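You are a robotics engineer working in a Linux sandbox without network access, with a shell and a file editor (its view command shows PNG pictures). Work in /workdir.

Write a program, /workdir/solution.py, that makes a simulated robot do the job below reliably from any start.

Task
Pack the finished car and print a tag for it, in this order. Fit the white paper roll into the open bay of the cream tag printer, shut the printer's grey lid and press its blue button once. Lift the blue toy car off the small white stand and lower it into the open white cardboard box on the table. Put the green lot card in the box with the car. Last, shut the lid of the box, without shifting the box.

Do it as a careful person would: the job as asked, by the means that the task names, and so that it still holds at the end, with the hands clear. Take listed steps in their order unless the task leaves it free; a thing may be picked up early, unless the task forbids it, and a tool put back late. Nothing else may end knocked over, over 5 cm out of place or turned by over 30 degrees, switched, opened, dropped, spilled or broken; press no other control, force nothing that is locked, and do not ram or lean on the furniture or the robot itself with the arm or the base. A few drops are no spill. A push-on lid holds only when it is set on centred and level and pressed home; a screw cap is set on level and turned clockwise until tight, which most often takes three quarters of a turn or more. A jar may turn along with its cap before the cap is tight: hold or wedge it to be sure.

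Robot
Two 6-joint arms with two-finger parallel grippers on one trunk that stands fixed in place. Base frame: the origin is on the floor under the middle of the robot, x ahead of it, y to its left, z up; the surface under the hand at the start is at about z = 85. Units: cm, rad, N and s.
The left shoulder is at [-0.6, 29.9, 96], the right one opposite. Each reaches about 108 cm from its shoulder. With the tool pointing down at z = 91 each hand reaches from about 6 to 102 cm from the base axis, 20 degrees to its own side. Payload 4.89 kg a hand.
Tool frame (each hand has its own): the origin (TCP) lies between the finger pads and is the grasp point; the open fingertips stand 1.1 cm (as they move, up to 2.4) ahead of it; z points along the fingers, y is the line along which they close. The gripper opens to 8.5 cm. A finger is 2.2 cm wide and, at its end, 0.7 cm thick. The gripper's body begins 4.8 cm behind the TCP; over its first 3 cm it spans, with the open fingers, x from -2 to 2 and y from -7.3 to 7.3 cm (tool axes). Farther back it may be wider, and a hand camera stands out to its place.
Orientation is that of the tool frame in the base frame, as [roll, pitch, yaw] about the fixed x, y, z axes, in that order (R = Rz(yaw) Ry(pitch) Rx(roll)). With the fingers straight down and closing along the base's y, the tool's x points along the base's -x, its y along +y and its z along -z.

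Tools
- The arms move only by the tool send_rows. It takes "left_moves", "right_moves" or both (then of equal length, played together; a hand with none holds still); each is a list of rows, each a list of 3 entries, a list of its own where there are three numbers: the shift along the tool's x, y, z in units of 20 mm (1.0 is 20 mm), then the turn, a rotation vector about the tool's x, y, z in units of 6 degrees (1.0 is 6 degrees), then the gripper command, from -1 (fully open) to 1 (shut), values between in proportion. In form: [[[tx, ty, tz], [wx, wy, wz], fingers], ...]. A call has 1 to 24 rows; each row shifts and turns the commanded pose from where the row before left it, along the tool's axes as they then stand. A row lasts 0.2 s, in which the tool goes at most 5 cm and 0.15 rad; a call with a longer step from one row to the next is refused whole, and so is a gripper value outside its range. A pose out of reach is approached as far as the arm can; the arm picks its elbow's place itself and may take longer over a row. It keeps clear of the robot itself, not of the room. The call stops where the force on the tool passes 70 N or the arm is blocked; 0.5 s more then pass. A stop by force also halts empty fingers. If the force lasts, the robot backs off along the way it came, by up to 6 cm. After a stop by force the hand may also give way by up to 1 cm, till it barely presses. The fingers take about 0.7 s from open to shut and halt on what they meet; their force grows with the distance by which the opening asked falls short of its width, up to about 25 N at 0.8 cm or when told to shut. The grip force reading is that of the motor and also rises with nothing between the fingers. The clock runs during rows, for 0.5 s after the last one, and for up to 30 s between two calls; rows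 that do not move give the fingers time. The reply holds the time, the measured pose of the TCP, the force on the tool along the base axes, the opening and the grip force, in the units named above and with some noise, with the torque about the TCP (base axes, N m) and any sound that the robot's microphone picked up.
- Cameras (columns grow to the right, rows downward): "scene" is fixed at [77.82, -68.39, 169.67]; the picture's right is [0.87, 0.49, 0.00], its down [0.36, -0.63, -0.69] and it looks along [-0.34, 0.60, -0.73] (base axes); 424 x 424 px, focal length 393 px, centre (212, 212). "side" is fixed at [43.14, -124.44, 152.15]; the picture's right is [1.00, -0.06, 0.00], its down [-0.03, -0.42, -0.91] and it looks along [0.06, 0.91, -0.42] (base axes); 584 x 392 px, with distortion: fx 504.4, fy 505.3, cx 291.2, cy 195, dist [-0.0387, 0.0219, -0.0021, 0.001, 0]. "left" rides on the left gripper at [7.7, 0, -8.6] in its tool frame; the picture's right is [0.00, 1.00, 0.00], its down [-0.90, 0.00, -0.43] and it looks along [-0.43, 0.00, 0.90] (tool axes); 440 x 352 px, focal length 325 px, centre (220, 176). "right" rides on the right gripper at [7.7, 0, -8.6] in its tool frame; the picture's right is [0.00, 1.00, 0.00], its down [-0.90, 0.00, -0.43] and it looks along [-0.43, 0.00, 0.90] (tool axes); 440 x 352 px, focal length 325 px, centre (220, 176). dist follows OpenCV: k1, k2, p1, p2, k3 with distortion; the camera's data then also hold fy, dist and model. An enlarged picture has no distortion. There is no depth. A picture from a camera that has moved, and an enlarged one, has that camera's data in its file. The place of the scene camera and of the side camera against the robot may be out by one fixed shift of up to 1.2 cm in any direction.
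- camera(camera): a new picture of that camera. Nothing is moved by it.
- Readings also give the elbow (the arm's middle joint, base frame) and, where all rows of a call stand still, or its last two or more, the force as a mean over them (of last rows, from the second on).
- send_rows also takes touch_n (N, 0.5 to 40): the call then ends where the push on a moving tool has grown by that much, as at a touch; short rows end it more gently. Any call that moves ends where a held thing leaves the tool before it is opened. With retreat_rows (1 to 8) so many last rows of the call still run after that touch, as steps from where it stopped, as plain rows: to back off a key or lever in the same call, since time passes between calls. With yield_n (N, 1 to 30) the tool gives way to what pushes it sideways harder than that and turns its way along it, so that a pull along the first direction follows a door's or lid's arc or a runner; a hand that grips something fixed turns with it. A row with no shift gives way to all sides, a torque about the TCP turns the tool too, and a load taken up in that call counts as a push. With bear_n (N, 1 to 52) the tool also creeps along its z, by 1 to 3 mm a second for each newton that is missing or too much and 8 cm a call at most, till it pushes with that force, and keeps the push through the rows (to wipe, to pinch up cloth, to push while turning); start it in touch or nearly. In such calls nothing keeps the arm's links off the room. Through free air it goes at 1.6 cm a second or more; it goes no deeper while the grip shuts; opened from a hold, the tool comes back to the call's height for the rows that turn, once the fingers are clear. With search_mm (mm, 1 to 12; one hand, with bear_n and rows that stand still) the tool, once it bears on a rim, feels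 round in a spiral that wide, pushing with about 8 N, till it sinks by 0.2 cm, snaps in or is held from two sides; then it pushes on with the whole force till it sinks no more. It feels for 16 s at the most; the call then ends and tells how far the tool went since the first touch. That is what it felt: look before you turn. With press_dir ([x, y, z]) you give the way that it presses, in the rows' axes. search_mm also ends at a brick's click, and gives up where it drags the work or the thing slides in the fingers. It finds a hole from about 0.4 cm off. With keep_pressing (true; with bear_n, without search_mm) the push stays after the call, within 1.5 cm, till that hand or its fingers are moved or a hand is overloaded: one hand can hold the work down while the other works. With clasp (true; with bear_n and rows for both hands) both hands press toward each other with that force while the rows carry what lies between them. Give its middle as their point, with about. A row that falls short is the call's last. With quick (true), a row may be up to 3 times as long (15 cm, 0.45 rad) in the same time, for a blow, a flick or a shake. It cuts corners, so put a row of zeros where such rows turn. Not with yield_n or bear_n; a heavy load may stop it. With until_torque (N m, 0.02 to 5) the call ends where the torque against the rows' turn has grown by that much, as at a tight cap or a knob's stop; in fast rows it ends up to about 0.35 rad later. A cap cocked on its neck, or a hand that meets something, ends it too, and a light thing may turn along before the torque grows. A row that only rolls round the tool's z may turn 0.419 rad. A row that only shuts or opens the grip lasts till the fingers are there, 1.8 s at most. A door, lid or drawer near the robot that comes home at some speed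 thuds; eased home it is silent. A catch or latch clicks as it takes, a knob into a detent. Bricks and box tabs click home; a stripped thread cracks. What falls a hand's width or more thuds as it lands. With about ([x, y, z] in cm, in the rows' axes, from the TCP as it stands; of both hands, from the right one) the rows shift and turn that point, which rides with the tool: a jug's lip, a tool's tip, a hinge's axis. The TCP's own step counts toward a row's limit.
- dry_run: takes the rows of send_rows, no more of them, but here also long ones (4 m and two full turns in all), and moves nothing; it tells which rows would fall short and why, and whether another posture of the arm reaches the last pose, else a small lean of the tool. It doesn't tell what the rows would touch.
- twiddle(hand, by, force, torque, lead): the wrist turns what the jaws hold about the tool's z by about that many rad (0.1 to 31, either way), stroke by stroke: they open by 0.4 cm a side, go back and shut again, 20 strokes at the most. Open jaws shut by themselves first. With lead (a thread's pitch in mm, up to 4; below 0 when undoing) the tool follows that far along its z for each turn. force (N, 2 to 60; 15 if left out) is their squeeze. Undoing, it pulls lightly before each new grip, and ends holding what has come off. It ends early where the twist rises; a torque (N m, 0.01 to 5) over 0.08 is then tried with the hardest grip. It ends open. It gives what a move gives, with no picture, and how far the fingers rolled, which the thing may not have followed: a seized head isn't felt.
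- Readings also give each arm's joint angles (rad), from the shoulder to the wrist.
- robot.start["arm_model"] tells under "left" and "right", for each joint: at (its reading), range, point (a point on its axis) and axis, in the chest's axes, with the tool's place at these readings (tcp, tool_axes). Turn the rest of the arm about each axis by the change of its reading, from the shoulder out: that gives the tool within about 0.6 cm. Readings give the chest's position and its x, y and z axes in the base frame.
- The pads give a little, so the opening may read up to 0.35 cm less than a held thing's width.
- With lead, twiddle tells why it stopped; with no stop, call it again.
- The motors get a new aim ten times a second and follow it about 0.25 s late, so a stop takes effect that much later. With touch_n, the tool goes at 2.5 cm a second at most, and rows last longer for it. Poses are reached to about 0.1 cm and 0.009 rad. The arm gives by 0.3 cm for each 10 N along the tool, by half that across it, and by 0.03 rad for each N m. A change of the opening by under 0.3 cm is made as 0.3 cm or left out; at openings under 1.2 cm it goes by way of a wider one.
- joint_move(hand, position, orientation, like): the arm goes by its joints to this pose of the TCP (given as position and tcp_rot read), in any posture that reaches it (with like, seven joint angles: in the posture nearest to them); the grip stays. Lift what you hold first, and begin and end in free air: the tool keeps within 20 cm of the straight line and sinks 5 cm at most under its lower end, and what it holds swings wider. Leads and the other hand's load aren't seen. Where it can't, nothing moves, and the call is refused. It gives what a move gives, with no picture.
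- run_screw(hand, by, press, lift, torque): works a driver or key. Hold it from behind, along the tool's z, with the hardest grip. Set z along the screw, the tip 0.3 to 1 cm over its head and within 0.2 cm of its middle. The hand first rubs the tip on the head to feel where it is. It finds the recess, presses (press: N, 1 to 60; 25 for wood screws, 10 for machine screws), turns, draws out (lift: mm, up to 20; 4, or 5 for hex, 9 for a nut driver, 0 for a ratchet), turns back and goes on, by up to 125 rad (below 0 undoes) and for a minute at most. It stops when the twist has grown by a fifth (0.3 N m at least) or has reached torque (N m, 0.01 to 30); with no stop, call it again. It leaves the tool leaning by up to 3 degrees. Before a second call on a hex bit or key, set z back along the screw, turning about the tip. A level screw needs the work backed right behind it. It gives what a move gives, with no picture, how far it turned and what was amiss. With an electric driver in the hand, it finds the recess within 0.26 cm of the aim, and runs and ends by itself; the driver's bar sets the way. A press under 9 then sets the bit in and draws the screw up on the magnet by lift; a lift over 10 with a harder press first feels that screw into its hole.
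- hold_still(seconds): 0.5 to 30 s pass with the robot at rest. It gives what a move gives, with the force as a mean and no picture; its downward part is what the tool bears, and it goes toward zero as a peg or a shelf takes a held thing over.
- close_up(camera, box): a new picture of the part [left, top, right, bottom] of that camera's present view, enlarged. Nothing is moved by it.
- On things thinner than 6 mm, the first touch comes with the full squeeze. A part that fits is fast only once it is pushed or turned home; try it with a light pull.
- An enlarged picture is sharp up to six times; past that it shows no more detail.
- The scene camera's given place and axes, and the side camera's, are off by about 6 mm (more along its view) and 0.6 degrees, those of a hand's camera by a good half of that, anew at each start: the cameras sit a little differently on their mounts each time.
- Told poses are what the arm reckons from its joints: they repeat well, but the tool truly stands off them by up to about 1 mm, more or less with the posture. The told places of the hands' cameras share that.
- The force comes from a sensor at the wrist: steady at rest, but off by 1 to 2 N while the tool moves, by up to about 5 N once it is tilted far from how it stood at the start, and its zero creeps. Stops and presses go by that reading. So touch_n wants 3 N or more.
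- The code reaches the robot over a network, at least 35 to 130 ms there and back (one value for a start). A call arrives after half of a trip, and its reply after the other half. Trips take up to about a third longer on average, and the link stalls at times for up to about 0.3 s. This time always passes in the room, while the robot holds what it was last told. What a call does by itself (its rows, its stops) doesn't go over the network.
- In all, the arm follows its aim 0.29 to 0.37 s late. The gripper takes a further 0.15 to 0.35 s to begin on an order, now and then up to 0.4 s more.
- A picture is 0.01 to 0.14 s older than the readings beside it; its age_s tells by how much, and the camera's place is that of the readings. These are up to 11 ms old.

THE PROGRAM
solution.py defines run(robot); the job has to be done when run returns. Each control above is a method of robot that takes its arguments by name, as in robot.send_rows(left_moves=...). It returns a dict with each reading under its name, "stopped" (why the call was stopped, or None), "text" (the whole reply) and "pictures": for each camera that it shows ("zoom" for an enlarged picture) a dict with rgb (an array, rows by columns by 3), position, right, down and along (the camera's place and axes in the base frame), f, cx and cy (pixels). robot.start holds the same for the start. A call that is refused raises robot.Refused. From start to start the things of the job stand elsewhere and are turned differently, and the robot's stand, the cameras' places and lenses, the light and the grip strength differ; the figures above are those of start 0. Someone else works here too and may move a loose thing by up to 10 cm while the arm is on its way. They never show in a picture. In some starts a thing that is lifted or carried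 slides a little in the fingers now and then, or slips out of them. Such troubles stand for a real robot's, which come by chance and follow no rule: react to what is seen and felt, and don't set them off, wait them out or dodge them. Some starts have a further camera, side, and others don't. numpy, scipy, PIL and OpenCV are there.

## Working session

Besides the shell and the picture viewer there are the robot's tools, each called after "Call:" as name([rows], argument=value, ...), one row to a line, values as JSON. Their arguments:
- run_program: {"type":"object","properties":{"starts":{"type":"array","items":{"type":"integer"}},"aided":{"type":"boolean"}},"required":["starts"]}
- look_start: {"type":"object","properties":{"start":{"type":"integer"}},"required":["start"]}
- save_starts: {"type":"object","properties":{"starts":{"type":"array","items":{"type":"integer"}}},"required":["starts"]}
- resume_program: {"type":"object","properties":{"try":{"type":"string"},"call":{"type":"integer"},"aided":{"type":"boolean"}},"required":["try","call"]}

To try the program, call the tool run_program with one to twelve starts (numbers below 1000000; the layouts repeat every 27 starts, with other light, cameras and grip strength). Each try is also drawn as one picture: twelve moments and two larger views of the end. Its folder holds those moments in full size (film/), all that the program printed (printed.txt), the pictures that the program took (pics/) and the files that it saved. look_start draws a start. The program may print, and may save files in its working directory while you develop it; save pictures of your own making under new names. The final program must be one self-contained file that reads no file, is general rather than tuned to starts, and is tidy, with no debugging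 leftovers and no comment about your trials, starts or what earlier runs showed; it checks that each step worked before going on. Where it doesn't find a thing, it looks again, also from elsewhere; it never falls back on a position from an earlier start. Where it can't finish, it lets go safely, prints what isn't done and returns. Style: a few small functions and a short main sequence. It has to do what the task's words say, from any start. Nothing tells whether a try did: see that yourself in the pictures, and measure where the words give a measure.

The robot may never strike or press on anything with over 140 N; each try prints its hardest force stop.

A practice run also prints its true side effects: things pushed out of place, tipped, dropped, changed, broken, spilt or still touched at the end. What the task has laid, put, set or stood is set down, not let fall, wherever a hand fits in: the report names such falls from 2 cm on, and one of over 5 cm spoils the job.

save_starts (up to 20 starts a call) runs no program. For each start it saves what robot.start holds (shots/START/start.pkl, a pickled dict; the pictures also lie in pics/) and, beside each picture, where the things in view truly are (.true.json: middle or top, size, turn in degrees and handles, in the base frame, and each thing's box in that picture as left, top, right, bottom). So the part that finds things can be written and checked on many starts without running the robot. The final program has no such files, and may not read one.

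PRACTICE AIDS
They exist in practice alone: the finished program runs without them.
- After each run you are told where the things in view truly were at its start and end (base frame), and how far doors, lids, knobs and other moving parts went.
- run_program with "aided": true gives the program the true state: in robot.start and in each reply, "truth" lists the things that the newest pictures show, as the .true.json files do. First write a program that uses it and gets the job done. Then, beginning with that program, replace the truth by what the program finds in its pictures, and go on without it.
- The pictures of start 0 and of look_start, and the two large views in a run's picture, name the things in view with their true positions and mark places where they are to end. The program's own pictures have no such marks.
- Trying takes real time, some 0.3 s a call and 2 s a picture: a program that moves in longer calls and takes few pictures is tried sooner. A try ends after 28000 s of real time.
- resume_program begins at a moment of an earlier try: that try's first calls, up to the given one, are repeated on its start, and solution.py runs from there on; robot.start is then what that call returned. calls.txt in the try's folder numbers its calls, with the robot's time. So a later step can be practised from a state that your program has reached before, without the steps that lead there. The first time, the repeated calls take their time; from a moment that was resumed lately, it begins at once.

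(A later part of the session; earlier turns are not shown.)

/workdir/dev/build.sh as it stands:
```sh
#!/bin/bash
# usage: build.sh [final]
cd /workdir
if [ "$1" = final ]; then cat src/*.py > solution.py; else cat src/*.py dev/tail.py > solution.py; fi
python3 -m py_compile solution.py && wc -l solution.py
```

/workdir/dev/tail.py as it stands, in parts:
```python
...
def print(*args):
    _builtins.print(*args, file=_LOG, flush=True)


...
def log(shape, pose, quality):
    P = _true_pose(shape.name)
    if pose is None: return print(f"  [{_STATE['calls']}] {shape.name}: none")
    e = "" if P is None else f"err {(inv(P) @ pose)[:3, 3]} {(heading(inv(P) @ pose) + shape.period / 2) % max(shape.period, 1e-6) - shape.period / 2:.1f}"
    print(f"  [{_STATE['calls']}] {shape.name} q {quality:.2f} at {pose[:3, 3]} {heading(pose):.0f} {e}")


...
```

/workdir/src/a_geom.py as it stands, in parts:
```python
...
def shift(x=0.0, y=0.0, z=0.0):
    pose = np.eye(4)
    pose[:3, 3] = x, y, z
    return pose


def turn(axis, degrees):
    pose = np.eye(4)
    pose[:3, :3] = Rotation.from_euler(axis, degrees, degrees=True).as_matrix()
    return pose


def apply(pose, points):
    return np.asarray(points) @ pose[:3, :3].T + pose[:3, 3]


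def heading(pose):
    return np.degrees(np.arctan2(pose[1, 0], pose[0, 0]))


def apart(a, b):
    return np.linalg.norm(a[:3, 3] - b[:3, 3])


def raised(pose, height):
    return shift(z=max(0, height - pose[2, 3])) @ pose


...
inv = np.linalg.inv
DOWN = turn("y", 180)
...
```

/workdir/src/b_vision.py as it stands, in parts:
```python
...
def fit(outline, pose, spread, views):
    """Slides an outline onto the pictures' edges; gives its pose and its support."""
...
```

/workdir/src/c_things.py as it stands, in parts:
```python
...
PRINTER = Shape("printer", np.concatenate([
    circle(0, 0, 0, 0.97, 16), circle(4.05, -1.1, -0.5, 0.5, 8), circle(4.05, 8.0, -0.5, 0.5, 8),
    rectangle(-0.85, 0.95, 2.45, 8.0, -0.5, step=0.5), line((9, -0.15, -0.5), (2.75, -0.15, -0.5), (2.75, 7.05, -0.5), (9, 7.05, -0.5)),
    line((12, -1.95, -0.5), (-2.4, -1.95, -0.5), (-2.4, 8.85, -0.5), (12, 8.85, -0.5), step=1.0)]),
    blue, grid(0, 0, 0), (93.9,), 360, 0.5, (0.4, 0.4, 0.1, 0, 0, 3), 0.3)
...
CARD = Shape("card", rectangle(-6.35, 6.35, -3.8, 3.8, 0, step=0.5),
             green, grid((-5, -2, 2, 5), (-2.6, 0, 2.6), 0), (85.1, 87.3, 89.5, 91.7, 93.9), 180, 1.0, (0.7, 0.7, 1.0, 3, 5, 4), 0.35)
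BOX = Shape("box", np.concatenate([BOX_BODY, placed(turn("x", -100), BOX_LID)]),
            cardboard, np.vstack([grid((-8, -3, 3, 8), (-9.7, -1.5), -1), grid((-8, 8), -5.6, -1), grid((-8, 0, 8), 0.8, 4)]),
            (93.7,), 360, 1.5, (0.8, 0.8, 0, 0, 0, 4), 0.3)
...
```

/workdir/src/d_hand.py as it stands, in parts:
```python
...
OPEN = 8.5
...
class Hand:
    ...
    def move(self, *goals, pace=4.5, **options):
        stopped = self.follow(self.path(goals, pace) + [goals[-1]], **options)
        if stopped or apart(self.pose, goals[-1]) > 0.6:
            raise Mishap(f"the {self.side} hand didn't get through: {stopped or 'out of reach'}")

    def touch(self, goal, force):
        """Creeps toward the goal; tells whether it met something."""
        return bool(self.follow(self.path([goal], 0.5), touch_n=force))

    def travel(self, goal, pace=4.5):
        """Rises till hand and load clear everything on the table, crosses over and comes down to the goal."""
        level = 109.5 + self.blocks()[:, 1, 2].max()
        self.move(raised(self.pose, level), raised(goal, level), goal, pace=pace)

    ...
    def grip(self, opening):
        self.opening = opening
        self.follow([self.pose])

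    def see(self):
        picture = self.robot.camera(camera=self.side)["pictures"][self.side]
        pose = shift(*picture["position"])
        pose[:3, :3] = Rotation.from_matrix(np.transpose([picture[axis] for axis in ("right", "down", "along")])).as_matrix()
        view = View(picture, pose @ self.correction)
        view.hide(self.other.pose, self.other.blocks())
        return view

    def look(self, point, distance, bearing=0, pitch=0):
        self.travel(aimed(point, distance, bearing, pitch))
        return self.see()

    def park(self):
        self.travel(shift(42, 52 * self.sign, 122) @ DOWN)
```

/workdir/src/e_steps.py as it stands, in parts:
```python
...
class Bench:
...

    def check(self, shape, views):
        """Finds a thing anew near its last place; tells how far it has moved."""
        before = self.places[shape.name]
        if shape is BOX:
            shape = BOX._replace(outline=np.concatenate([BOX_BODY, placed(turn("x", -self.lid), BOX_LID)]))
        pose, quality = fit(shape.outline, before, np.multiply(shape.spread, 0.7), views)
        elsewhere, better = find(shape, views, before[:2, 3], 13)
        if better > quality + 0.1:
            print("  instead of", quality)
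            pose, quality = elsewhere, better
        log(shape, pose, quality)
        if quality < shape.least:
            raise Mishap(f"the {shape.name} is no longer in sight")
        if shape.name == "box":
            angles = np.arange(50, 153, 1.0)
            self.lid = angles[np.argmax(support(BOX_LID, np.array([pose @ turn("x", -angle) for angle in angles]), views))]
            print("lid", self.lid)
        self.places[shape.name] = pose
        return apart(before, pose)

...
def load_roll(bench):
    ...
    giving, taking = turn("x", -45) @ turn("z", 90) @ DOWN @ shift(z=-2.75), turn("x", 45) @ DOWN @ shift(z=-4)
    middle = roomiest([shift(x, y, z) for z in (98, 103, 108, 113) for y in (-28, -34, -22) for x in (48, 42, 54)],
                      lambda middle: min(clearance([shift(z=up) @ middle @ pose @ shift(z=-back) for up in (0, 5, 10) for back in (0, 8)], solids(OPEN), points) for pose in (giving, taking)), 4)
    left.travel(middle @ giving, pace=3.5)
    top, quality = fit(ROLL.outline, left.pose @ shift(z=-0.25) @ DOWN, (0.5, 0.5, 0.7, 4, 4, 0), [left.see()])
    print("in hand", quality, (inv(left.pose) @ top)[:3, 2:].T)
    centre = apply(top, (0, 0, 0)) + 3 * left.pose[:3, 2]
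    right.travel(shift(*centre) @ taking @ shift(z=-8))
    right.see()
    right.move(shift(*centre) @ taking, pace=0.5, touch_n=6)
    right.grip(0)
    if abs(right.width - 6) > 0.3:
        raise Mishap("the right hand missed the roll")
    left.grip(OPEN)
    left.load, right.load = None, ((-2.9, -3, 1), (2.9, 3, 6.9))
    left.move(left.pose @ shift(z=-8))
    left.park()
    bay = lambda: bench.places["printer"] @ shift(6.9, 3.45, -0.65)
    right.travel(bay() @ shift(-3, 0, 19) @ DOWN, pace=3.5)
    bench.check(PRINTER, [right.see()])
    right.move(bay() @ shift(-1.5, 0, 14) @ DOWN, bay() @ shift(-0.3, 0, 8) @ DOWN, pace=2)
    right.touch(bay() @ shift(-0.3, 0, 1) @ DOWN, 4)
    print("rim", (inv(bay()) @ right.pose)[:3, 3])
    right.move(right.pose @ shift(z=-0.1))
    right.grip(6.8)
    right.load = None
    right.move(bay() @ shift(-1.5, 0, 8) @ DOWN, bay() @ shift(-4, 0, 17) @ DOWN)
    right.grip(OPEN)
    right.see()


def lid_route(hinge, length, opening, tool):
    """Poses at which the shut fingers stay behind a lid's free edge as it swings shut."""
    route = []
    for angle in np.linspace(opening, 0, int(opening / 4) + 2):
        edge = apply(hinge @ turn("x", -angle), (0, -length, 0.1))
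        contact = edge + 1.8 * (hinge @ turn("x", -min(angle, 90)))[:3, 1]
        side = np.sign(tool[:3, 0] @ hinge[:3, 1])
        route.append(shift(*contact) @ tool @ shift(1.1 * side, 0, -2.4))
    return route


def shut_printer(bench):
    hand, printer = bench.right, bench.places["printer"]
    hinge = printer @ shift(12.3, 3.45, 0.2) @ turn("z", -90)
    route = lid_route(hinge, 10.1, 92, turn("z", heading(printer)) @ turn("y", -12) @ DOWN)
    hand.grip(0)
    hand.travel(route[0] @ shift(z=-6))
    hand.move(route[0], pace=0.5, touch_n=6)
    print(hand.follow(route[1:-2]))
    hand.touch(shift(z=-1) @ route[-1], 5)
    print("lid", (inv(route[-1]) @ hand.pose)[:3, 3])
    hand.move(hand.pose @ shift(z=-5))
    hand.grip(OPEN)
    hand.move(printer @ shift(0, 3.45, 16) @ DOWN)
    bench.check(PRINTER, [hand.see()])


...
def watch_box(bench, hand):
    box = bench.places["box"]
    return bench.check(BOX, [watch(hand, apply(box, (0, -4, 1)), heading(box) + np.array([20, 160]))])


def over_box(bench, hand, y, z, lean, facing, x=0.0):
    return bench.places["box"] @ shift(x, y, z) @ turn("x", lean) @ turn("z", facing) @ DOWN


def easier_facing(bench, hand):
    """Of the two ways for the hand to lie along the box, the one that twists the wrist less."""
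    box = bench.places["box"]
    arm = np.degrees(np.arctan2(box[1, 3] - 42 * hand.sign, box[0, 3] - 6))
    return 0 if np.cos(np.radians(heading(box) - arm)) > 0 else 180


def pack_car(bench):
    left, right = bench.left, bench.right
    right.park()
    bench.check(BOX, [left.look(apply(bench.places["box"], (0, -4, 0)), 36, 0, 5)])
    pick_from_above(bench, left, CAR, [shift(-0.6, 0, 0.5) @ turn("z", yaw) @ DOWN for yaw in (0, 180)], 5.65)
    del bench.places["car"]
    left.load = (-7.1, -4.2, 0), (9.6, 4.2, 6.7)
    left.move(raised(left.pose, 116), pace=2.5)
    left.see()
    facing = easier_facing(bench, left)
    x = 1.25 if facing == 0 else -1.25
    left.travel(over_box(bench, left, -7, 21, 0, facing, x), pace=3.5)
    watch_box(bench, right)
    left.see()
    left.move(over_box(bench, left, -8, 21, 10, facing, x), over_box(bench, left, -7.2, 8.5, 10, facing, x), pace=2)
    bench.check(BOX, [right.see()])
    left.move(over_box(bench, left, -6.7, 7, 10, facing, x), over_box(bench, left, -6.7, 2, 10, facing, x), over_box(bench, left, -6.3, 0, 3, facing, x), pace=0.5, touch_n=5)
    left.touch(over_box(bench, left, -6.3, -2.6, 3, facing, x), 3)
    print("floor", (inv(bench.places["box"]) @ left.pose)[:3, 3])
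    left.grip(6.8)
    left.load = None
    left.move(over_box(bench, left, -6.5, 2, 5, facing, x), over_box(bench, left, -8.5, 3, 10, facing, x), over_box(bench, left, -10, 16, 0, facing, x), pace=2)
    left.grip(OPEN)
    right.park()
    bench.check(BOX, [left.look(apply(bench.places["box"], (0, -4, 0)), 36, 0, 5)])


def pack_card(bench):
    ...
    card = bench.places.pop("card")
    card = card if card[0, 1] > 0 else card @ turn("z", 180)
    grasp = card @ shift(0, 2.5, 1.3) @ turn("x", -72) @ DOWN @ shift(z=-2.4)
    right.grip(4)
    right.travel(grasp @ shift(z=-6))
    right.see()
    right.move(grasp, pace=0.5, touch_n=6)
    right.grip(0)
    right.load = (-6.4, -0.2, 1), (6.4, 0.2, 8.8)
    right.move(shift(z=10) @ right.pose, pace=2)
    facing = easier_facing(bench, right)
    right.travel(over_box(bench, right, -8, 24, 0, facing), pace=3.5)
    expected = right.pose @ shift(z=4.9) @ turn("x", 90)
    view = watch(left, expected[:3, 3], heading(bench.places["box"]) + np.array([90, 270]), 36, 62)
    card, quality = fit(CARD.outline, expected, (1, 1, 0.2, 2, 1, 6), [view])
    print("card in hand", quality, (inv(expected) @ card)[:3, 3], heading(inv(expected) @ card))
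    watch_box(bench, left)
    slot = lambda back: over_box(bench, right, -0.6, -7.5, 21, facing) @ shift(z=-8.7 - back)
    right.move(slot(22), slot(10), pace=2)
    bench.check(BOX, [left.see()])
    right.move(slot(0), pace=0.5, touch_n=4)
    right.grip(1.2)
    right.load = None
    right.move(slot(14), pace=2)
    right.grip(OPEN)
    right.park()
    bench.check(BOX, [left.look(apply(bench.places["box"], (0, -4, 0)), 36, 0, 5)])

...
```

View /workdir/view/m1.png

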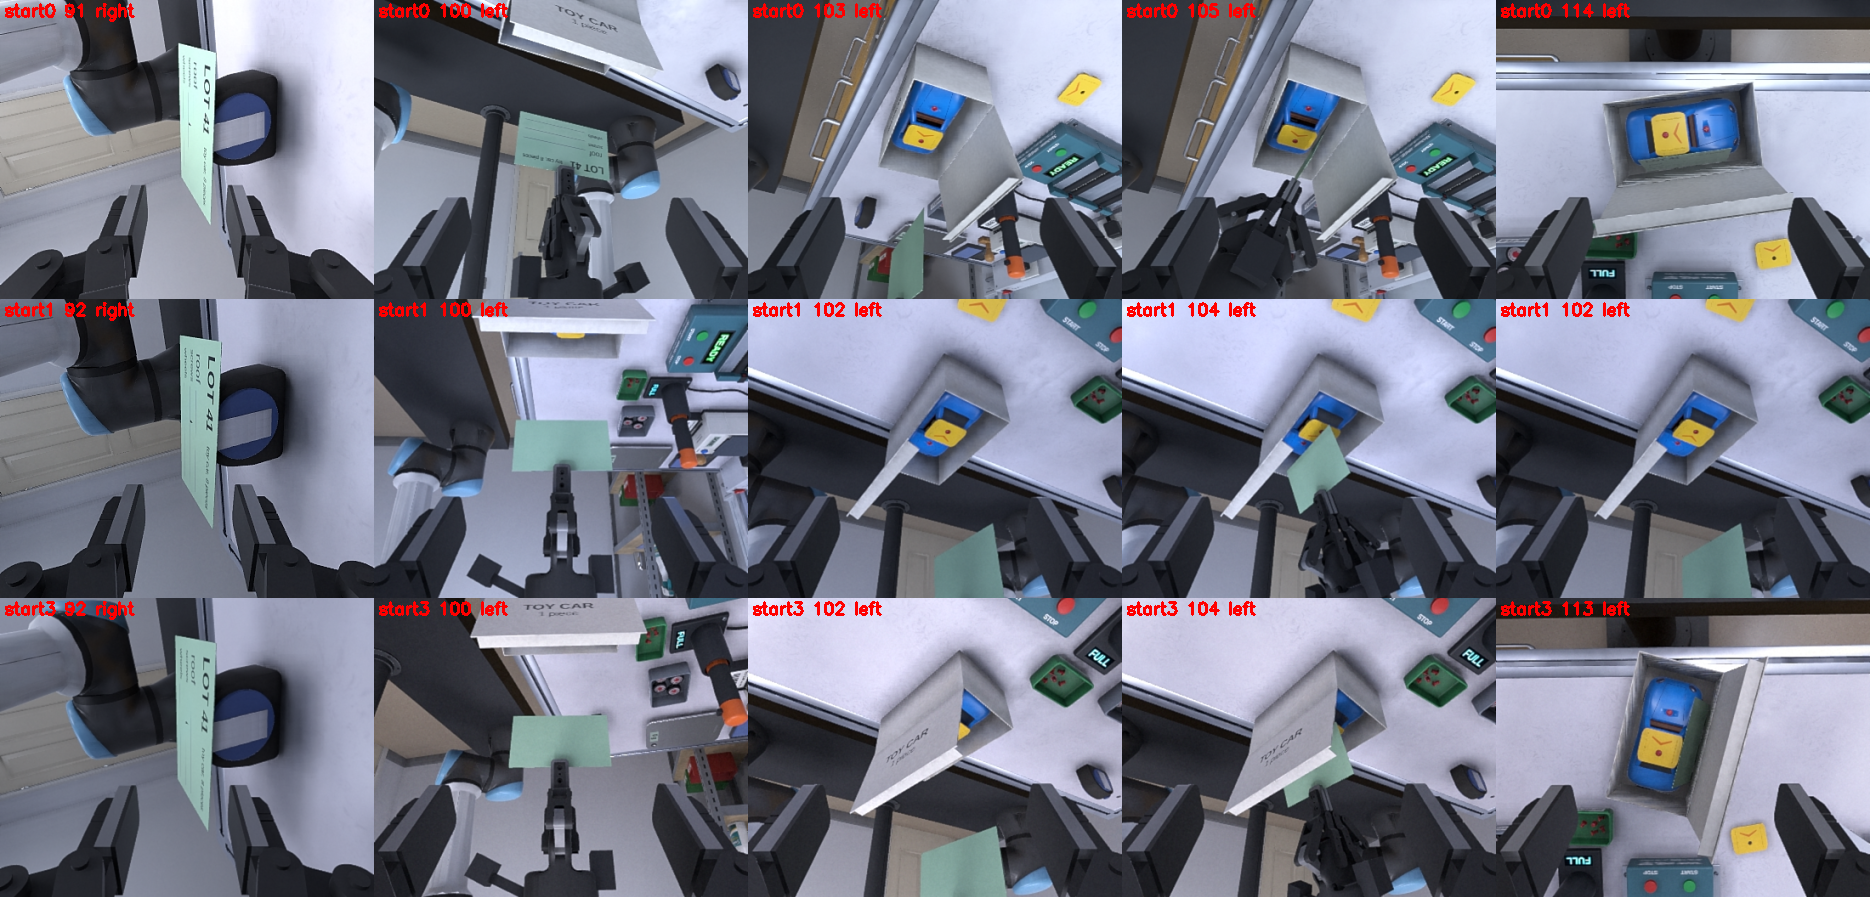

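```bash
cd /workdir && python3 - <<'E'
t=open('src/e_steps.py').read()
a=t.index("    bay = lambda"); b=t.index("def lid_route")
t=t[:a]+'''    right.travel(over_bay(bench, -3, 15, 20), pace=3.5)
    bench.check(PRINTER, [right.see()])
    right.move(over_bay(bench, -1.2, 9, 12), over_bay(bench, -0.3, 3.5, 4), pace=2)
    right.touch(over_bay(bench, -0.3, -3, 4), 4)
    print("rim", (inv(over_bay(bench, -0.3, -2, 4)) @ right.pose)[:3, 3])
    right.move(right.pose @ shift(z=-0.1))
    right.grip(6.8)
    right.load = None
    right.move(over_bay(bench, -0.5, 3, 6), over_bay(bench, -2, 13, 15))
    right.grip(OPEN)
    right.see()


def over_bay(bench, x, z, lean):
    """The hand's pose that holds the roll's middle x beyond the middle of the bay and z above its rim."""
    return bench.places["printer"] @ shift(6.9 + x, 3.45, z - 0.65) @ turn("y", -lean) @ DOWN @ shift(z=-4)


'''+t[b:]
t=t.replace('''turn("y", -12) @ DOWN)''','''turn("y", -25) @ DOWN)''')
t=t.replace('''    def check(self, shape, views):''','''    def check(self, shape, views, slack=0.0):''')
t=t.replace('''        if shape.name == "box":
''','''        if apart(before, pose) < slack:
            return 0
        if shape.name == "box":
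''')
t=t.replace('''heading(box) + np.array([20, 160]))])''','''heading(box) + np.array([35, 145]))], 1.3)


def look_into_box(bench, hand):
    hand.travel(over_box(bench, hand, -6, 17, 0, easier_facing(bench, hand)) @ shift(x=4))
    return bench.check(BOX, [hand.see()])''')
t=t.replace("bench.check(BOX, [left.look(apply(bench.places[\"box\"], (0, -4, 0)), 36, 0, 5)])","look_into_box(bench, left)")
t=t.replace("bench.check(BOX, [right.see()])","bench.check(BOX, [right.see()], 1.3)").replace("bench.check(BOX, [left.see()])","bench.check(BOX, [left.see()], 1.3)")
t=t.replace("over_box(bench, left, -6.3, 0, 3, facing, x)","over_box(bench, left, -6.6, 0, 3, facing, x)").replace("over_box(bench, left, -6.3, -2.6, 3, facing, x)","over_box(bench, left, -6.6, -2.6, 3, facing, x)")
t=t.replace("-6.7, 7, 10","-7, 7, 10").replace("-6.7, 2, 10","-7, 2, 10").replace("over_box(bench, left, -6.5, 2, 5","over_box(bench, left, -6.8, 2, 5")
t=t.replace('''    right.load = (-6.4, -0.2, 1), (6.4, 0.2, 8.8)
''','')
t=t.replace('''    right.travel(over_box(bench, right, -8, 24, 0, facing), pace=3.5)''','''    right.move(raised(right.pose, 118), pace=3)
    right.travel(over_box(bench, right, -8, 24, 0, facing), pace=3.5)''')
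a=t.index("    slot = lambda"); b=t.index("    right.grip(OPEN)\n    right.park()\n    look_into_box(bench, left)\n\n\ndef shut_box")
t=t[:a]+'''    slot = lambda y, z, lean: over_box(bench, right, y, z, lean, facing) @ shift(z=-8.7)
    right.move(slot(-7, 14, 24), slot(-3, 2, 24), pace=2)
    bench.check(BOX, [left.see()], 1.3)
    right.move(slot(-0.9, -2.5, 24), slot(-0.7, -4.5, 24), slot(-0.6, -7.2, 19), pace=0.5, touch_n=4)
    right.grip(1.2)
    right.move(slot(-1.8, -4, 22), slot(-9, 8, 24), pace=2)
'''+t[b:]
t=t.replace('''    right.see()
    right.move(grasp, pace''','''    log(CARD, *fit(CARD.outline, card, np.multiply(CARD.spread, 0.7), [right.see()]))
    right.move(grasp, pace''')
open('src/e_steps.py','w').write(t)
E
dev/build.sh; cat > dev/lg.sh <<'E'
#!/bin/bash
# usage: lg.sh RUN [pattern]  - brief log of each start
for d in /workdir/runs/$1_start*; do echo "### $(basename $d)"; grep -v "^ *\(File\|~\|\^\|_run\|step\|raise\|Traceback\)" $d/log.txt | grep -E "${2:-.}" | cut -c1-190; done
E
chmod +x dev/lg.sh
```

```text
753 solution.py
```

Call:
run_program(starts=[2,5,6,7,8,9,10,11], aided=true)

```text
start 2: the program ran to its end; ended at 300 s after 124 calls; force stops 0; side effects: none; picture: runs/015_start2/film.png
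truly, at the start (base frame, cm): tag roll middle [45.8, -23.6, 88.0], turned -66.0 degrees; printer lid middle [94.1, -30.5, 98.4], turned to 80.0 degrees (shut 0.0, open 105.0); print button middle [82.5, -33.9, 93.5], slid to -0.0 (shut 0.0, open 0.3); toy car middle [63.7, 29.2, 91.5], turned -35.0 degrees; toy box middle [41.8, -1.9, 89.3], turned 177.0 degrees; lot card middle [44.0, -42.0, 91.7], turned -90.0 degrees; box lid middle [41.5, -8.5, 99.8], turned to 100.0 degrees (shut 0.0, open 150.0); tape measure middle [44.0, -42.0, 88.3], turned -90.0 degrees; cordless screwdriver middle [68.5, -16.5, 97.5], turned -90.0 degrees; spare wheel middle [60.7, -30.3, 86.0], turned -47.0 degrees; spare wheel middle [60.8, -26.5, 86.0], turned -82.0 degrees; parts tray middle [62.5, -29.5, 86.8], turned -88.0 degrees; spare wheel middle [64.1, -32.2, 86.0], turned -71.0 degrees; front right wheel middle [57.9, 27.3, 89.7], turned to 0.0 degrees (shut 0.0, open 360.0); spare wheel middle [64.3, -28.1, 86.0], turned -58.0 degrees; car roof middle [61.0, 11.5, 85.3], turned -80.0 degrees
truly, at the end (base frame, cm): tag roll middle [89.7, -30.2, 89.2], turned 0.0 degrees; printer lid middle [90.1, -30.5, 93.9], turned to -0.0 degrees (shut 0.0, open 105.0); print button middle [82.5, -33.9, 93.5], slid to -0.0 (shut 0.0, open 0.3); toy car middle [41.9, -0.6, 88.9], turned -91.0 degrees; toy box middle [41.9, -1.3, 89.3], turned 178.0 degrees; lot card middle [41.7, -4.9, 88.8], turned -1.0 degrees; box lid middle [41.9, -0.7, 93.6], turned to -0.0 degrees (shut 0.0, open 150.0); car roof middle [43.7, -0.7, 91.5], turned -91.0 degrees; front left wheel middle [37.0, -4.2, 87.1], turned to 0.6 degrees (shut 0.0, open 360.0); rear left wheel middle [47.0, -4.4, 87.1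], turned to 0.4 degrees (shut 0.0, open 360.0); tape measure middle [44.0, -42.0, 88.3], turned -90.0 degrees; bench scale tare button middle [59.9, -59.0, 86.9], slid to -0.0 (shut 0.0, open 0.2); spare screw middle [58.0, -13.8, 85.9], turned -55.0 degrees; spare screw middle [58.9, -12.5, 85.8], turned -70.0 degrees; parts tray middle [58.2, -15.0, 86.2], turned -92.0 degrees; spare screw middle [58.0, -15.6, 85.8], turned -130.0 degrees
truly, parts that move: printer lid turns from 0 (shut) to 105 (open) degrees: 80 at the start, -0 to 80 on the way, -0 at the end; print button slides from 0 (shut) to 3 (open) mm: -0 at the start, -0 to 3 on the way, -0 at the end; box lid turns from 0 (shut) to 150 (open) degrees: 100 at the start, -0 to 101.3 on the way, -0 at the end; front right wheel turns from 0 (shut) to 360 (open) degrees: 0 at the start, 0 to 4.1 on the way, 4.1 at the end; rear left wheel turns from 0 (shut) to 360 (open) degrees: 0 at the start, 0 to 0.4 on the way, 0.4 at the end; front left wheel turns from 0 (shut) to 360 (open) degrees: 0 at the start, 0 to 0.6 on the way, 0.6 at the end; direction switch slides from -5 (shut) to 5 (open) mm: -5 at the start, -5 to -5 on the way, -5 at the end; bench scale tare button slides from 0 (shut) to 2 (open) mm: -0 at the start, -0 to -0 on the way, -0 at the end

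start 5: the program ran to its end; ended at 240 s after 101 calls; force stops 0; side effects: card is still touched; picture: runs/015_start5/film.png
truly, at the start (base frame, cm): tag roll middle [49.1, -25.5, 88.0], turned -140.0 degrees; printer roll bay top [89.4, -25.5, 86.4], turned -90.0 degrees; printer lid middle [94.1, -25.5, 98.4], turned to 80.0 degrees (shut 0.0, open 105.0); print button middle [82.5, -28.9, 93.5], slid to -0.0 (shut 0.0, open 0.3); toy car middle [63.7, 34.2, 91.5], turned -35.0 degrees; toy box middle [46.9, -5.5, 89.3], turned -87.0 degrees; lot card middle [43.9, -37.0, 91.7], turned -90.0 degrees; box lid middle [53.5, -5.2, 99.8], turned to 100.0 degrees (shut 0.0, open 150.0); direction switch middle [66.5, -11.5, 103.9], slid to -0.5 (shut -0.5, open 0.5); tape measure middle [44.0, -37.0, 88.3], turned -90.0 degrees; cordless screwdriver middle [68.5, -11.5, 97.5], turned -90.0 degrees; spare wheel middle [60.7, -25.3, 86.0], turned -47.0 degrees; parts tray middle [62.5, -24.5, 86.8], turned -88.0 degrees; spare wheel middle [64.1, -27.2, 86.0], turned -71.0 degrees; spare wheel middle [60.8, -21.5, 86.0], turned -82.0 degrees; spare wheel middle [64.3, -23.1, 86.0], turned -58.0 degrees
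truly, at the end (base frame, cm): tag roll middle [89.2, -25.5, 89.3], turned -178.0 degrees; printer lid middle [90.1, -25.5, 93.9], turned to -0.0 degrees (shut 0.0, open 105.0); print button middle [82.5, -28.9, 93.5], slid to -0.0 (shut 0.0, open 0.3); toy car middle [46.1, -5.9, 88.9], turned -178.0 degrees; toy box middle [46.5, -5.5, 89.3], turned -88.0 degrees; lot card middle [44.2, -6.0, 112.1], turned 93.0 degrees; box lid middle [53.2, -5.3, 99.8], turned to 101.3 degrees (shut 0.0, open 150.0); car roof middle [46.1, -7.6, 91.5], turned -178.0 degrees; roof screw middle [46.2, -8.3, 91.6], turned -178.0 degrees; bonnet screw middle [45.9, -2.6, 89.7], turned -178.0 degrees; front left wheel middle [42.2, -1.1, 87.1], turned to -0.5 degrees (shut 0.0, open 360.0); rear left wheel middle [42.6, -11.1, 87.1], turned to -0.9 degrees (shut 0.0, open 360.0); front right wheel middle [49.6, -0.8, 87.1], turned to 0.3 degrees (shut 0.0, open 360.0); cordless screwdriver middle [68.5, -11.5, 97.5], turned -90.0 degrees; parts tray middle [58.2, -10.0, 86.2], turned -92.0 degrees; stop button middle [66.9, 0.5, 88.7], slid to -0.0 (shut 0.0, open 0.3)
truly, parts that move: printer lid turns from 0 (shut) to 105 (open) degrees: 80 at the start, -0 to 80 on the way, -0 at the end; print button slides from 0 (shut) to 3 (open) mm: -0 at the start, -0 to 2.5 on the way, -0 at the end; box lid turns from 0 (shut) to 150 (open) degrees: 100 at the start, 100 to 101.3 on the way, 101.3 at the end; direction switch slides from -5 (shut) to 5 (open) mm: -5 at the start, -5 to -5 on the way, -5 at the end; front left wheel turns from 0 (shut) to 360 (open) degrees: 0 at the start, -0.9 to 0 on the way, -0.5 at the end; rear left wheel turns from 0 (shut) to 360 (open) degrees: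 0 at the start, -1.1 to 0 on the way, -0.9 at the end; bench scale tare button slides from 0 (shut) to 2 (open) mm: -0 at the start, -0 to -0 on the way, -0 at the end; lamp switch turns from -12 (shut) to 12 (open) degrees: -12 at the start, -12 to -12 on the way, -12 at the end
EXC 101 <run_path>.Mishap: the left hand didn't get through: out of reach

start 6: the program ran to its end; ended at 50 s after 25 calls; force stops 0; side effects: tag roll is still touched; picture: runs/015_start6/film.png
truly, at the start (base frame, cm): tag roll middle [50.1, -13.1, 88.0], turned 118.0 degrees; printer lid middle [94.1, -20.5, 98.4], turned to 80.0 degrees (shut 0.0, open 105.0); print button middle [82.5, -23.9, 93.5], slid to -0.0 (shut 0.0, open 0.3); toy car middle [63.7, 39.2, 91.5], turned -35.0 degrees; toy box middle [43.6, 7.7, 89.3], turned 110.0 degrees; lot card middle [44.0, -32.0, 91.7], turned -90.0 degrees; box lid middle [37.4, 5.4, 99.8], turned to 100.0 degrees (shut 0.0, open 150.0); direction switch middle [66.6, -6.5, 103.9], slid to -0.5 (shut -0.5, open 0.5); tape measure middle [44.0, -32.0, 88.3], turned -90.0 degrees
truly, at the end (base frame, cm): tag roll middle [48.0, -27.0, 96.0], turned 165.0 degrees; printer lid middle [94.1, -20.5, 98.4], turned to 80.0 degrees (shut 0.0, open 105.0); print button middle [82.5, -23.9, 93.5], slid to -0.0 (shut 0.0, open 0.3); toy car middle [63.7, 39.2, 91.5], turned -35.0 degrees; toy box middle [43.6, 7.7, 89.3], turned 110.0 degrees; lot card middle [44.0, -32.0, 91.7], turned -90.0 degrees; box lid middle [37.4, 5.4, 99.8], turned to 100.0 degrees (shut 0.0, open 150.0); tape measure middle [44.0, -32.0, 88.3], turned -90.0 degrees; spare wheel middle [60.7, -20.3, 86.0], turned -47.0 degrees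; parts tray middle [62.5, -19.5, 86.8], turned -88.0 degrees; spare wheel middle [60.8, -16.5, 86.0], turned -82.0 degrees; spare wheel middle [64.1, -22.2, 86.0], turned -71.0 degrees; spare wheel middle [64.3, -18.1, 86.0], turned -58.0 degrees; bench scale tare button middle [59.9, -49.0, 86.9], slid to -0.0 (shut 0.0, open 0.2); parts tray middle [58.2, -5.0, 86.2], turned -92.0 degrees; bench scale middle [68.5, -43.5, 85.9], turned -90.0 degrees
truly, parts that move: printer lid turns from 0 (shut) to 105 (open) degrees: 80 at the start, 80 to 80 on the way, 80 at the end; print button slides from 0 (shut) to 3 (open) mm: -0 at the start, -0 to -0 on the way, -0 at the end; box lid turns from 0 (shut) to 150 (open) degrees: 100 at the start, 100 to 100 on the way, 100 at the end; direction switch slides from -5 (shut) to 5 (open) mm: -5 at the start, -5 to -5 on the way, -5 at the end; front left wheel turns from 0 (shut) to 360 (open) degrees: 0 at the start, 0 to 0 on the way, 0 at the end; rear left wheel turns from 0 (shut) to 360 (open) degrees: 0 at the start, 0 to 0 on the way, 0 at the end; start button slides from 0 (shut) to 3 (open) mm: -0 at the start, -0 to -0 on the way, -0 at the end; bench scale tare button slides from 0 (shut) to 2 (open) mm: -0 at the start, -0 to -0 on the way, -0 at the end
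EXC 25 <run_path>.Mishap: the right hand missed the roll

start 7: the program ran to its end; ended at 34 s after 18 calls; force stops 0; side effects: none; picture: runs/015_start7/film.png
truly, at the start (base frame, cm): tag roll middle [40.2, -6.4, 88.0], turned -14.0 degrees; printer lid middle [89.1, -25.5, 98.4], turned to 80.0 degrees (shut 0.0, open 105.0); print button middle [77.5, -28.9, 93.5], slid to -0.0 (shut 0.0, open 0.3); toy car middle [58.7, 34.2, 91.5], turned -35.0 degrees; toy box middle [44.4, 10.7, 89.3], turned 92.0 degrees; lot card middle [39.0, -37.0, 91.7], turned -90.0 degrees; box lid middle [37.8, 10.5, 99.8], turned to 100.0 degrees (shut 0.0, open 150.0); direction switch middle [61.6, -11.5, 103.9], slid to -0.5 (shut -0.5, open 0.5); bonnet screw middle [56.8, 31.5, 92.3], turned -35.0 degrees; car roof middle [59.7, 35.6, 94.1], turned -35.0 degrees; cordless screwdriver middle [63.5, -11.5, 97.5], turned -90.0 degrees; roof screw middle [60.1, 36.2, 94.2], turned -35.0 degrees; front right wheel middle [52.9, 32.3, 89.7], turned to 0.0 degrees (shut 0.0, open 360.0); tape measure middle [39.0, -37.0, 88.3], turned -90.0 degrees; spare wheel middle [55.7, -25.3, 86.0], turned -47.0 degrees; parts tray middle [57.5, -24.5, 86.8], turned -88.0 degrees
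truly, at the end (base frame, cm): tag roll middle [38.5, -6.1, 88.0], turned -12.0 degrees; printer lid middle [89.1, -25.5, 98.4], turned to 80.0 degrees (shut 0.0, open 105.0); print button middle [77.5, -28.9, 93.5], slid to -0.0 (shut 0.0, open 0.3); toy car middle [58.7, 34.2, 91.5], turned -35.0 degrees; toy box middle [44.4, 10.7, 89.3], turned 92.0 degrees; lot card middle [39.0, -37.0, 91.7], turned -90.0 degrees; box lid middle [37.8, 10.5, 99.8], turned to 100.0 degrees (shut 0.0, open 150.0); spare screw middle [52.0, -7.6, 85.8], turned 10.0 degrees; spare screw middle [53.0, -8.8, 85.9], turned -55.0 degrees; spare screw middle [53.0, -10.6, 85.8], turned -130.0 degrees; parts tray middle [53.2, -10.0, 86.2], turned -92.0 degrees; spare screw middle [53.9, -7.5, 85.8], turned -70.0 degrees; spare screw middle [54.4, -8.8, 85.8], turned 15.0 degrees; cordless screwdriver middle [63.5, -11.5, 97.5], turned -90.0 degrees; stop button middle [61.9, 0.5, 88.7], slid to -0.0 (shut 0.0, open 0.3); spare wheel middle [55.8, -21.5, 86.0], turned -82.0 degrees
truly, parts that move: printer lid turns from 0 (shut) to 105 (open) degrees: 80 at the start, 80 to 80 on the way, 80 at the end; print button slides from 0 (shut) to 3 (open) mm: -0 at the start, -0 to -0 on the way, -0 at the end; box lid turns from 0 (shut) to 150 (open) degrees: 100 at the start, 100 to 100 on the way, 100 at the end; direction switch slides from -5 (shut) to 5 (open) mm: -5 at the start, -5 to -5 on the way, -5 at the end; front right wheel turns from 0 (shut) to 360 (open) degrees: 0 at the start, 0 to 0 on the way, 0 at the end; front left wheel turns from 0 (shut) to 360 (open) degrees: 0 at the start, 0 to 0 on the way, 0 at the end; rear left wheel turns from 0 (shut) to 360 (open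) degrees: 0 at the start, 0 to 0 on the way, 0 at the end; rear right wheel turns from 0 (shut) to 360 (open) degrees: 0 at the start, 0 to 0 on the way, 0 at the end
EXC 18 <run_path>.Mishap: the left hand didn't get through: stopped in row 7 (left hand): the held thing left the tool; the commanded pose is now the measured one

start 8: the program ran to its end; ended at 170 s after 73 calls; force stops 0; side effects: car is still touched; car/roof is still touched; box lid is still touched; box lid does not stay where it was left; picture: runs/015_start8/film.png
truly, at the start (base frame, cm): tag roll middle [38.3, -10.6, 88.0], turned -14.0 degrees; printer lid middle [89.1, -25.5, 98.4], turned to 80.0 degrees (shut 0.0, open 105.0); print button middle [77.5, -28.9, 93.5], slid to -0.0 (shut 0.0, open 0.3); toy car middle [58.7, 34.2, 91.5], turned -35.0 degrees; toy box middle [34.4, 14.5, 89.3], turned -89.0 degrees; lot card middle [38.9, -37.0, 91.7], turned -90.0 degrees; box lid middle [41.0, 14.6, 99.8], turned to 100.0 degrees (shut 0.0, open 150.0); direction switch middle [61.5, -11.5, 103.9], slid to -0.5 (shut -0.5, open 0.5); cordless screwdriver middle [63.5, -11.5, 97.5], turned -90.0 degrees; bonnet screw middle [56.8, 31.5, 92.3], turned -35.0 degrees; car roof middle [59.7, 35.6, 94.1], turned -35.0 degrees; front right wheel middle [52.9, 32.3, 89.7], turned to 0.0 degrees (shut 0.0, open 360.0); roof screw middle [60.1, 36.2, 94.2], turned -35.0 degrees; front left wheel middle [58.9, 28.1, 89.7], turned to 0.0 degrees (shut 0.0, open 360.0); tape measure middle [39.0, -37.0, 88.3], turned -90.0 degrees; car roof middle [56.0, 16.4, 85.3], turned -80.0 degrees
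truly, at the end (base frame, cm): tag roll middle [84.3, -25.4, 89.3], turned 0.0 degrees; printer lid middle [85.1, -25.5, 93.9], turned to -0.0 degrees (shut 0.0, open 105.0); toy car middle [35.8, 14.8, 100.2], turned -180.0 degrees; toy box middle [34.4, 14.5, 89.3], turned -89.0 degrees; lot card middle [38.9, -37.0, 91.7], turned -90.0 degrees; box lid middle [41.1, 14.6, 99.8], turned to 101.0 degrees (shut 0.0, open 150.0); car roof middle [36.1, 13.0, 102.9], turned -180.0 degrees; roof screw middle [36.1, 12.4, 102.9], turned -180.0 degrees; bonnet screw middle [35.9, 18.1, 101.1], turned -180.0 degrees; rear left wheel middle [31.9, 9.6, 98.9], turned to -0.0 degrees (shut 0.0, open 360.0); rear right wheel middle [39.2, 9.7, 98.0], turned to -0.0 degrees (shut 0.0, open 360.0); front left wheel middle [31.9, 19.6, 98.9], turned to -0.0 degrees (shut 0.0, open 360.0); front right wheel middle [39.2, 19.7, 98.0], turned to -0.0 degrees (shut 0.0, open 360.0); car roof middle [56.0, 16.4, 85.3], turned -80.0 degrees; cordless screwdriver middle [63.5, -11.5, 97.5], turned -90.0 degrees; start button middle [61.9, 6.5, 88.7], slid to -0.0 (shut 0.0, open 0.3)
truly, parts that move: printer lid turns from 0 (shut) to 105 (open) degrees: 80 at the start, -0 to 80 on the way, -0 at the end; print button slides from 0 (shut) to 3 (open) mm: -0 at the start, -0 to 2.5 on the way, -0 at the end; box lid turns from 0 (shut) to 150 (open) degrees: 100 at the start, 100 to 101 on the way, 101 at the end; direction switch slides from -5 (shut) to 5 (open) mm: -5 at the start, -5 to -5 on the way, -5 at the end; front right wheel turns from 0 (shut) to 360 (open) degrees: 0 at the start, 0 to 0 on the way, -0 at the end; front left wheel turns from 0 (shut) to 360 (open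) degrees: 0 at the start, 0 to 0 on the way, -0 at the end; rear left wheel turns from 0 (shut) to 360 (open) degrees: 0 at the start, 0 to 0 on the way, -0 at the end; bench scale tare button slides from 0 (shut) to 2 (open) mm: -0 at the start, -0 to -0 on the way, -0 at the end
EXC 73 <run_path>.Mishap: the left hand didn't get through: out of reach

start 9: the program ran to its end; ended at 235 s after 101 calls; force stops 0; side effects: card is still touched; picture: runs/015_start9/film.png
truly, at the start (base frame, cm): tag roll middle [49.7, -21.3, 88.0], turned 158.0 degrees; printer lid middle [94.1, -20.5, 98.4], turned to 80.0 degrees (shut 0.0, open 105.0); print button middle [82.5, -23.9, 93.5], slid to -0.0 (shut 0.0, open 0.3); toy car middle [63.7, 39.2, 91.5], turned -35.0 degrees; toy box middle [46.2, -1.7, 89.3], turned -89.0 degrees; lot card middle [43.9, -32.0, 91.7], turned -90.0 degrees; box lid middle [52.8, -1.6, 99.8], turned to 100.0 degrees (shut 0.0, open 150.0); direction switch middle [66.5, -6.5, 103.9], slid to -0.5 (shut -0.5, open 0.5); tape measure middle [44.0, -32.0, 88.3], turned -90.0 degrees; cordless screwdriver middle [68.5, -6.5, 97.5], turned -90.0 degrees; spare wheel middle [60.7, -20.3, 86.0], turned -47.0 degrees; parts tray middle [62.5, -19.5, 86.8], turned -88.0 degrees; spare wheel middle [64.1, -22.2, 86.0], turned -71.0 degrees; spare wheel middle [60.8, -16.5, 86.0], turned -82.0 degrees; spare wheel middle [64.3, -18.1, 86.0], turned -58.0 degrees; parts tray middle [58.2, -5.0, 86.2], turned -92.0 degrees
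truly, at the end (base frame, cm): tag roll middle [89.3, -20.4, 89.3], turned 180.0 degrees; printer lid middle [90.1, -20.5, 93.9], turned to -0.0 degrees (shut 0.0, open 105.0); print button middle [82.5, -23.9, 93.5], slid to -0.0 (shut 0.0, open 0.3); toy car middle [45.3, -1.9, 88.9], turned 179.0 degrees; toy box middle [45.8, -1.7, 89.3], turned -90.0 degrees; lot card middle [43.3, -1.8, 112.5], turned 90.0 degrees; box lid middle [52.4, -1.7, 99.8], turned to 100.8 degrees (shut 0.0, open 150.0); car roof middle [45.2, -3.7, 91.5], turned 179.0 degrees; roof screw middle [45.2, -4.3, 91.6], turned 179.0 degrees; bonnet screw middle [45.3, 1.4, 89.7], turned 179.0 degrees; front left wheel middle [41.6, 3.0, 87.1], turned to -0.6 degrees (shut 0.0, open 360.0); rear left wheel middle [41.5, -7.0, 87.1], turned to -1.1 degrees (shut 0.0, open 360.0); front right wheel middle [49.0, 2.9, 87.1], turned to 0.3 degrees (shut 0.0, open 360.0); cordless screwdriver middle [68.5, -6.5, 97.5], turned -90.0 degrees; parts tray middle [58.2, -5.0, 86.2], turned -92.0 degrees; stop button middle [66.9, 5.5, 88.7], slid to -0.0 (shut 0.0, open 0.3)
truly, parts that move: printer lid turns from 0 (shut) to 105 (open) degrees: 80 at the start, -0 to 80 on the way, -0 at the end; print button slides from 0 (shut) to 3 (open) mm: -0 at the start, -0 to 2.4 on the way, -0 at the end; box lid turns from 0 (shut) to 150 (open) degrees: 100 at the start, 100 to 100.8 on the way, 100.8 at the end; direction switch slides from -5 (shut) to 5 (open) mm: -5 at the start, -5 to -5 on the way, -5 at the end; bench scale tare button slides from 0 (shut) to 2 (open) mm: -0 at the start, -0 to -0 on the way, -0 at the end; front left wheel turns from 0 (shut) to 360 (open) degrees: 0 at the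 start, -0.6 to 0 on the way, -0.6 at the end; front right wheel turns from 0 (shut) to 360 (open) degrees: 0 at the start, 0 to 0.3 on the way, 0.3 at the end; rear right wheel turns from 0 (shut) to 360 (open) degrees: 0 at the start, 0 to 0.3 on the way, 0.3 at the end
EXC 101 <run_path>.Mishap: the left hand didn't get through: out of reach

start 10: the program ran to its end; ended at 296 s after 125 calls; force stops 0; side effects: none; picture: runs/015_start10/film.png
truly, at the start (base frame, cm): tag roll middle [41.0, -30.2, 88.0], turned -112.0 degrees; printer roll bay top [89.4, -30.5, 86.4], turned -90.0 degrees; printer lid middle [94.1, -30.5, 98.4], turned to 80.0 degrees (shut 0.0, open 105.0); print button middle [82.5, -33.9, 93.5], slid to -0.0 (shut 0.0, open 0.3); toy car middle [63.7, 29.2, 91.5], turned -35.0 degrees; toy box middle [41.4, 2.6, 89.3], turned 1.0 degrees; lot card middle [43.9, -42.0, 91.7], turned -90.0 degrees; box lid middle [41.3, 9.2, 99.8], turned to 100.0 degrees (shut 0.0, open 150.0); direction switch middle [66.5, -16.5, 103.9], slid to -0.5 (shut -0.5, open 0.5); tape measure middle [44.0, -42.0, 88.3], turned -90.0 degrees; cordless screwdriver middle [68.5, -16.5, 97.5], turned -90.0 degrees; spare wheel middle [60.7, -30.3, 86.0], turned -47.0 degrees; parts tray middle [62.5, -29.5, 86.8], turned -88.0 degrees; spare wheel middle [64.1, -32.2, 86.0], turned -71.0 degrees; spare wheel middle [60.8, -26.5, 86.0], turned -82.0 degrees; spare wheel middle [64.3, -28.1, 86.0], turned -58.0 degrees
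truly, at the end (base frame, cm): tag roll middle [89.1, -30.4, 89.2], turned 180.0 degrees; printer lid middle [90.1, -30.5, 93.9], turned to -0.0 degrees (shut 0.0, open 105.0); print button middle [82.5, -33.9, 93.5], slid to -0.0 (shut 0.0, open 0.3); toy car middle [41.4, 1.2, 88.9], turned -90.0 degrees; toy box middle [41.5, 1.9, 89.3], turned 0.0 degrees; lot card middle [41.2, 5.5, 88.8], turned 0.0 degrees; box lid middle [41.5, 1.3, 93.6], turned to -0.0 degrees (shut 0.0, open 150.0); car roof middle [43.2, 1.2, 91.5], turned -90.0 degrees; front left wheel middle [36.5, -2.4, 87.1], turned to -1.6 degrees (shut 0.0, open 360.0); rear left wheel middle [46.5, -2.5, 87.1], turned to -1.6 degrees (shut 0.0, open 360.0); tape measure middle [44.0, -42.0, 88.3], turned -90.0 degrees; bench scale tare button middle [59.9, -59.0, 86.9], slid to -0.0 (shut 0.0, open 0.2); direction switch middle [66.5, -16.5, 103.9], slid to -0.5 (shut -0.5, open 0.5); car roof middle [61.0, 11.4, 85.3], turned -80.0 degrees; spare screw middle [58.0, -13.8, 85.9], turned -55.0 degrees; spare screw middle [58.9, -12.5, 85.8], turned -70.0 degrees
truly, parts that move: printer lid turns from 0 (shut) to 105 (open) degrees: 80 at the start, -0 to 80 on the way, -0 at the end; print button slides from 0 (shut) to 3 (open) mm: -0 at the start, -0 to 2.4 on the way, -0 at the end; box lid turns from 0 (shut) to 150 (open) degrees: 100 at the start, -0 to 103.1 on the way, -0 at the end; direction switch slides from -5 (shut) to 5 (open) mm: -5 at the start, -5 to -5 on the way, -5 at the end; rear left wheel turns from 0 (shut) to 360 (open) degrees: 0 at the start, -1.9 to 0 on the way, -1.6 at the end; front left wheel turns from 0 (shut) to 360 (open) degrees: 0 at the start, -1.7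 to 0 on the way, -1.6 at the end; front right wheel turns from 0 (shut) to 360 (open) degrees: 0 at the start, 0 to 0.1 on the way, 0.1 at the end; bench scale tare button slides from 0 (shut) to 2 (open) mm: -0 at the start, -0 to -0 on the way, -0 at the end

start 11: the program ran to its end; ended at 303 s after 124 calls; force stops 0; side effects: none; picture: runs/015_start11/film.png
truly, at the start (base frame, cm): tag roll middle [42.8, -9.8, 88.0], turned -116.0 degrees; printer lid middle [89.1, -25.5, 98.4], turned to 80.0 degrees (shut 0.0, open 105.0); print button middle [77.5, -28.9, 93.5], slid to -0.0 (shut 0.0, open 0.3); toy car middle [58.7, 34.2, 91.5], turned -35.0 degrees; toy box middle [39.7, 12.4, 89.3], turned 125.0 degrees; lot card middle [39.0, -37.0, 91.7], turned -90.0 degrees; box lid middle [34.3, 8.7, 99.8], turned to 100.0 degrees (shut 0.0, open 150.0); direction switch middle [61.6, -11.5, 103.9], slid to -0.5 (shut -0.5, open 0.5); tape measure middle [39.0, -37.0, 88.3], turned -90.0 degrees; cordless screwdriver middle [63.5, -11.5, 97.5], turned -90.0 degrees; spare wheel middle [55.7, -25.3, 86.0], turned -47.0 degrees; parts tray middle [57.5, -24.5, 86.8], turned -88.0 degrees; spare wheel middle [59.1, -27.2, 86.0], turned -71.0 degrees; spare wheel middle [55.8, -21.5, 86.0], turned -82.0 degrees; spare wheel middle [59.3, -23.1, 86.0], turned -58.0 degrees; bench scale tare button middle [54.9, -54.0, 86.9], slid to -0.0 (shut 0.0, open 0.2)
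truly, at the end (base frame, cm): tag roll middle [84.4, -25.6, 89.2], turned 4.0 degrees; printer lid middle [85.1, -25.5, 93.9], turned to -0.0 degrees (shut 0.0, open 105.0); print button middle [77.5, -28.9, 93.5], slid to -0.0 (shut 0.0, open 0.3); toy car middle [40.6, 12.4, 88.9], turned -145.0 degrees; toy box middle [40.0, 12.6, 89.3], turned 125.0 degrees; lot card middle [36.9, 10.4, 88.9], turned 125.0 degrees; box lid middle [40.4, 12.9, 93.6], turned to -0.0 degrees (shut 0.0, open 150.0); car roof middle [41.7, 11.0, 91.5], turned -145.0 degrees; roof screw middle [42.0, 10.5, 91.6], turned -145.0 degrees; bonnet screw middle [38.7, 15.1, 89.7], turned -145.0 degrees; front right wheel middle [40.8, 18.6, 87.1], turned to -0.4 degrees (shut 0.0, open 360.0); rear right wheel middle [46.6, 10.4, 87.1], turned to -1.2 degrees (shut 0.0, open 360.0); tape measure middle [39.0, -37.0, 88.3], turned -90.0 degrees; bench scale tare button middle [54.9, -54.0, 86.9], slid to -0.0 (shut 0.0, open 0.2); car roof middle [56.0, 16.5, 85.3], turned -80.0 degrees; start button middle [61.9, 6.5, 88.7], slid to -0.0 (shut 0.0, open 0.3)
truly, parts that move: printer lid turns from 0 (shut) to 105 (open) degrees: 80 at the start, -0 to 80 on the way, -0 at the end; print button slides from 0 (shut) to 3 (open) mm: -0 at the start, -0 to 2.4 on the way, -0 at the end; box lid turns from 0 (shut) to 150 (open) degrees: 100 at the start, -0 to 100.9 on the way, -0 at the end; direction switch slides from -5 (shut) to 5 (open) mm: -5 at the start, -5 to -5 on the way, -5 at the end; bench scale tare button slides from 0 (shut) to 2 (open) mm: -0 at the start, -0 to -0 on the way, -0 at the end; front left wheel turns from 0 (shut) to 360 (open) degrees: 0 at the start, 0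 to 0.1 on the way, 0.1 at the end; rear left wheel turns from 0 (shut) to 360 (open) degrees: 0 at the start, 0 to 0 on the way, 0 at the end; front right wheel turns from 0 (shut) to 360 (open) degrees: 0 at the start, -0.4 to 0 on the way, -0.4 at the end
```

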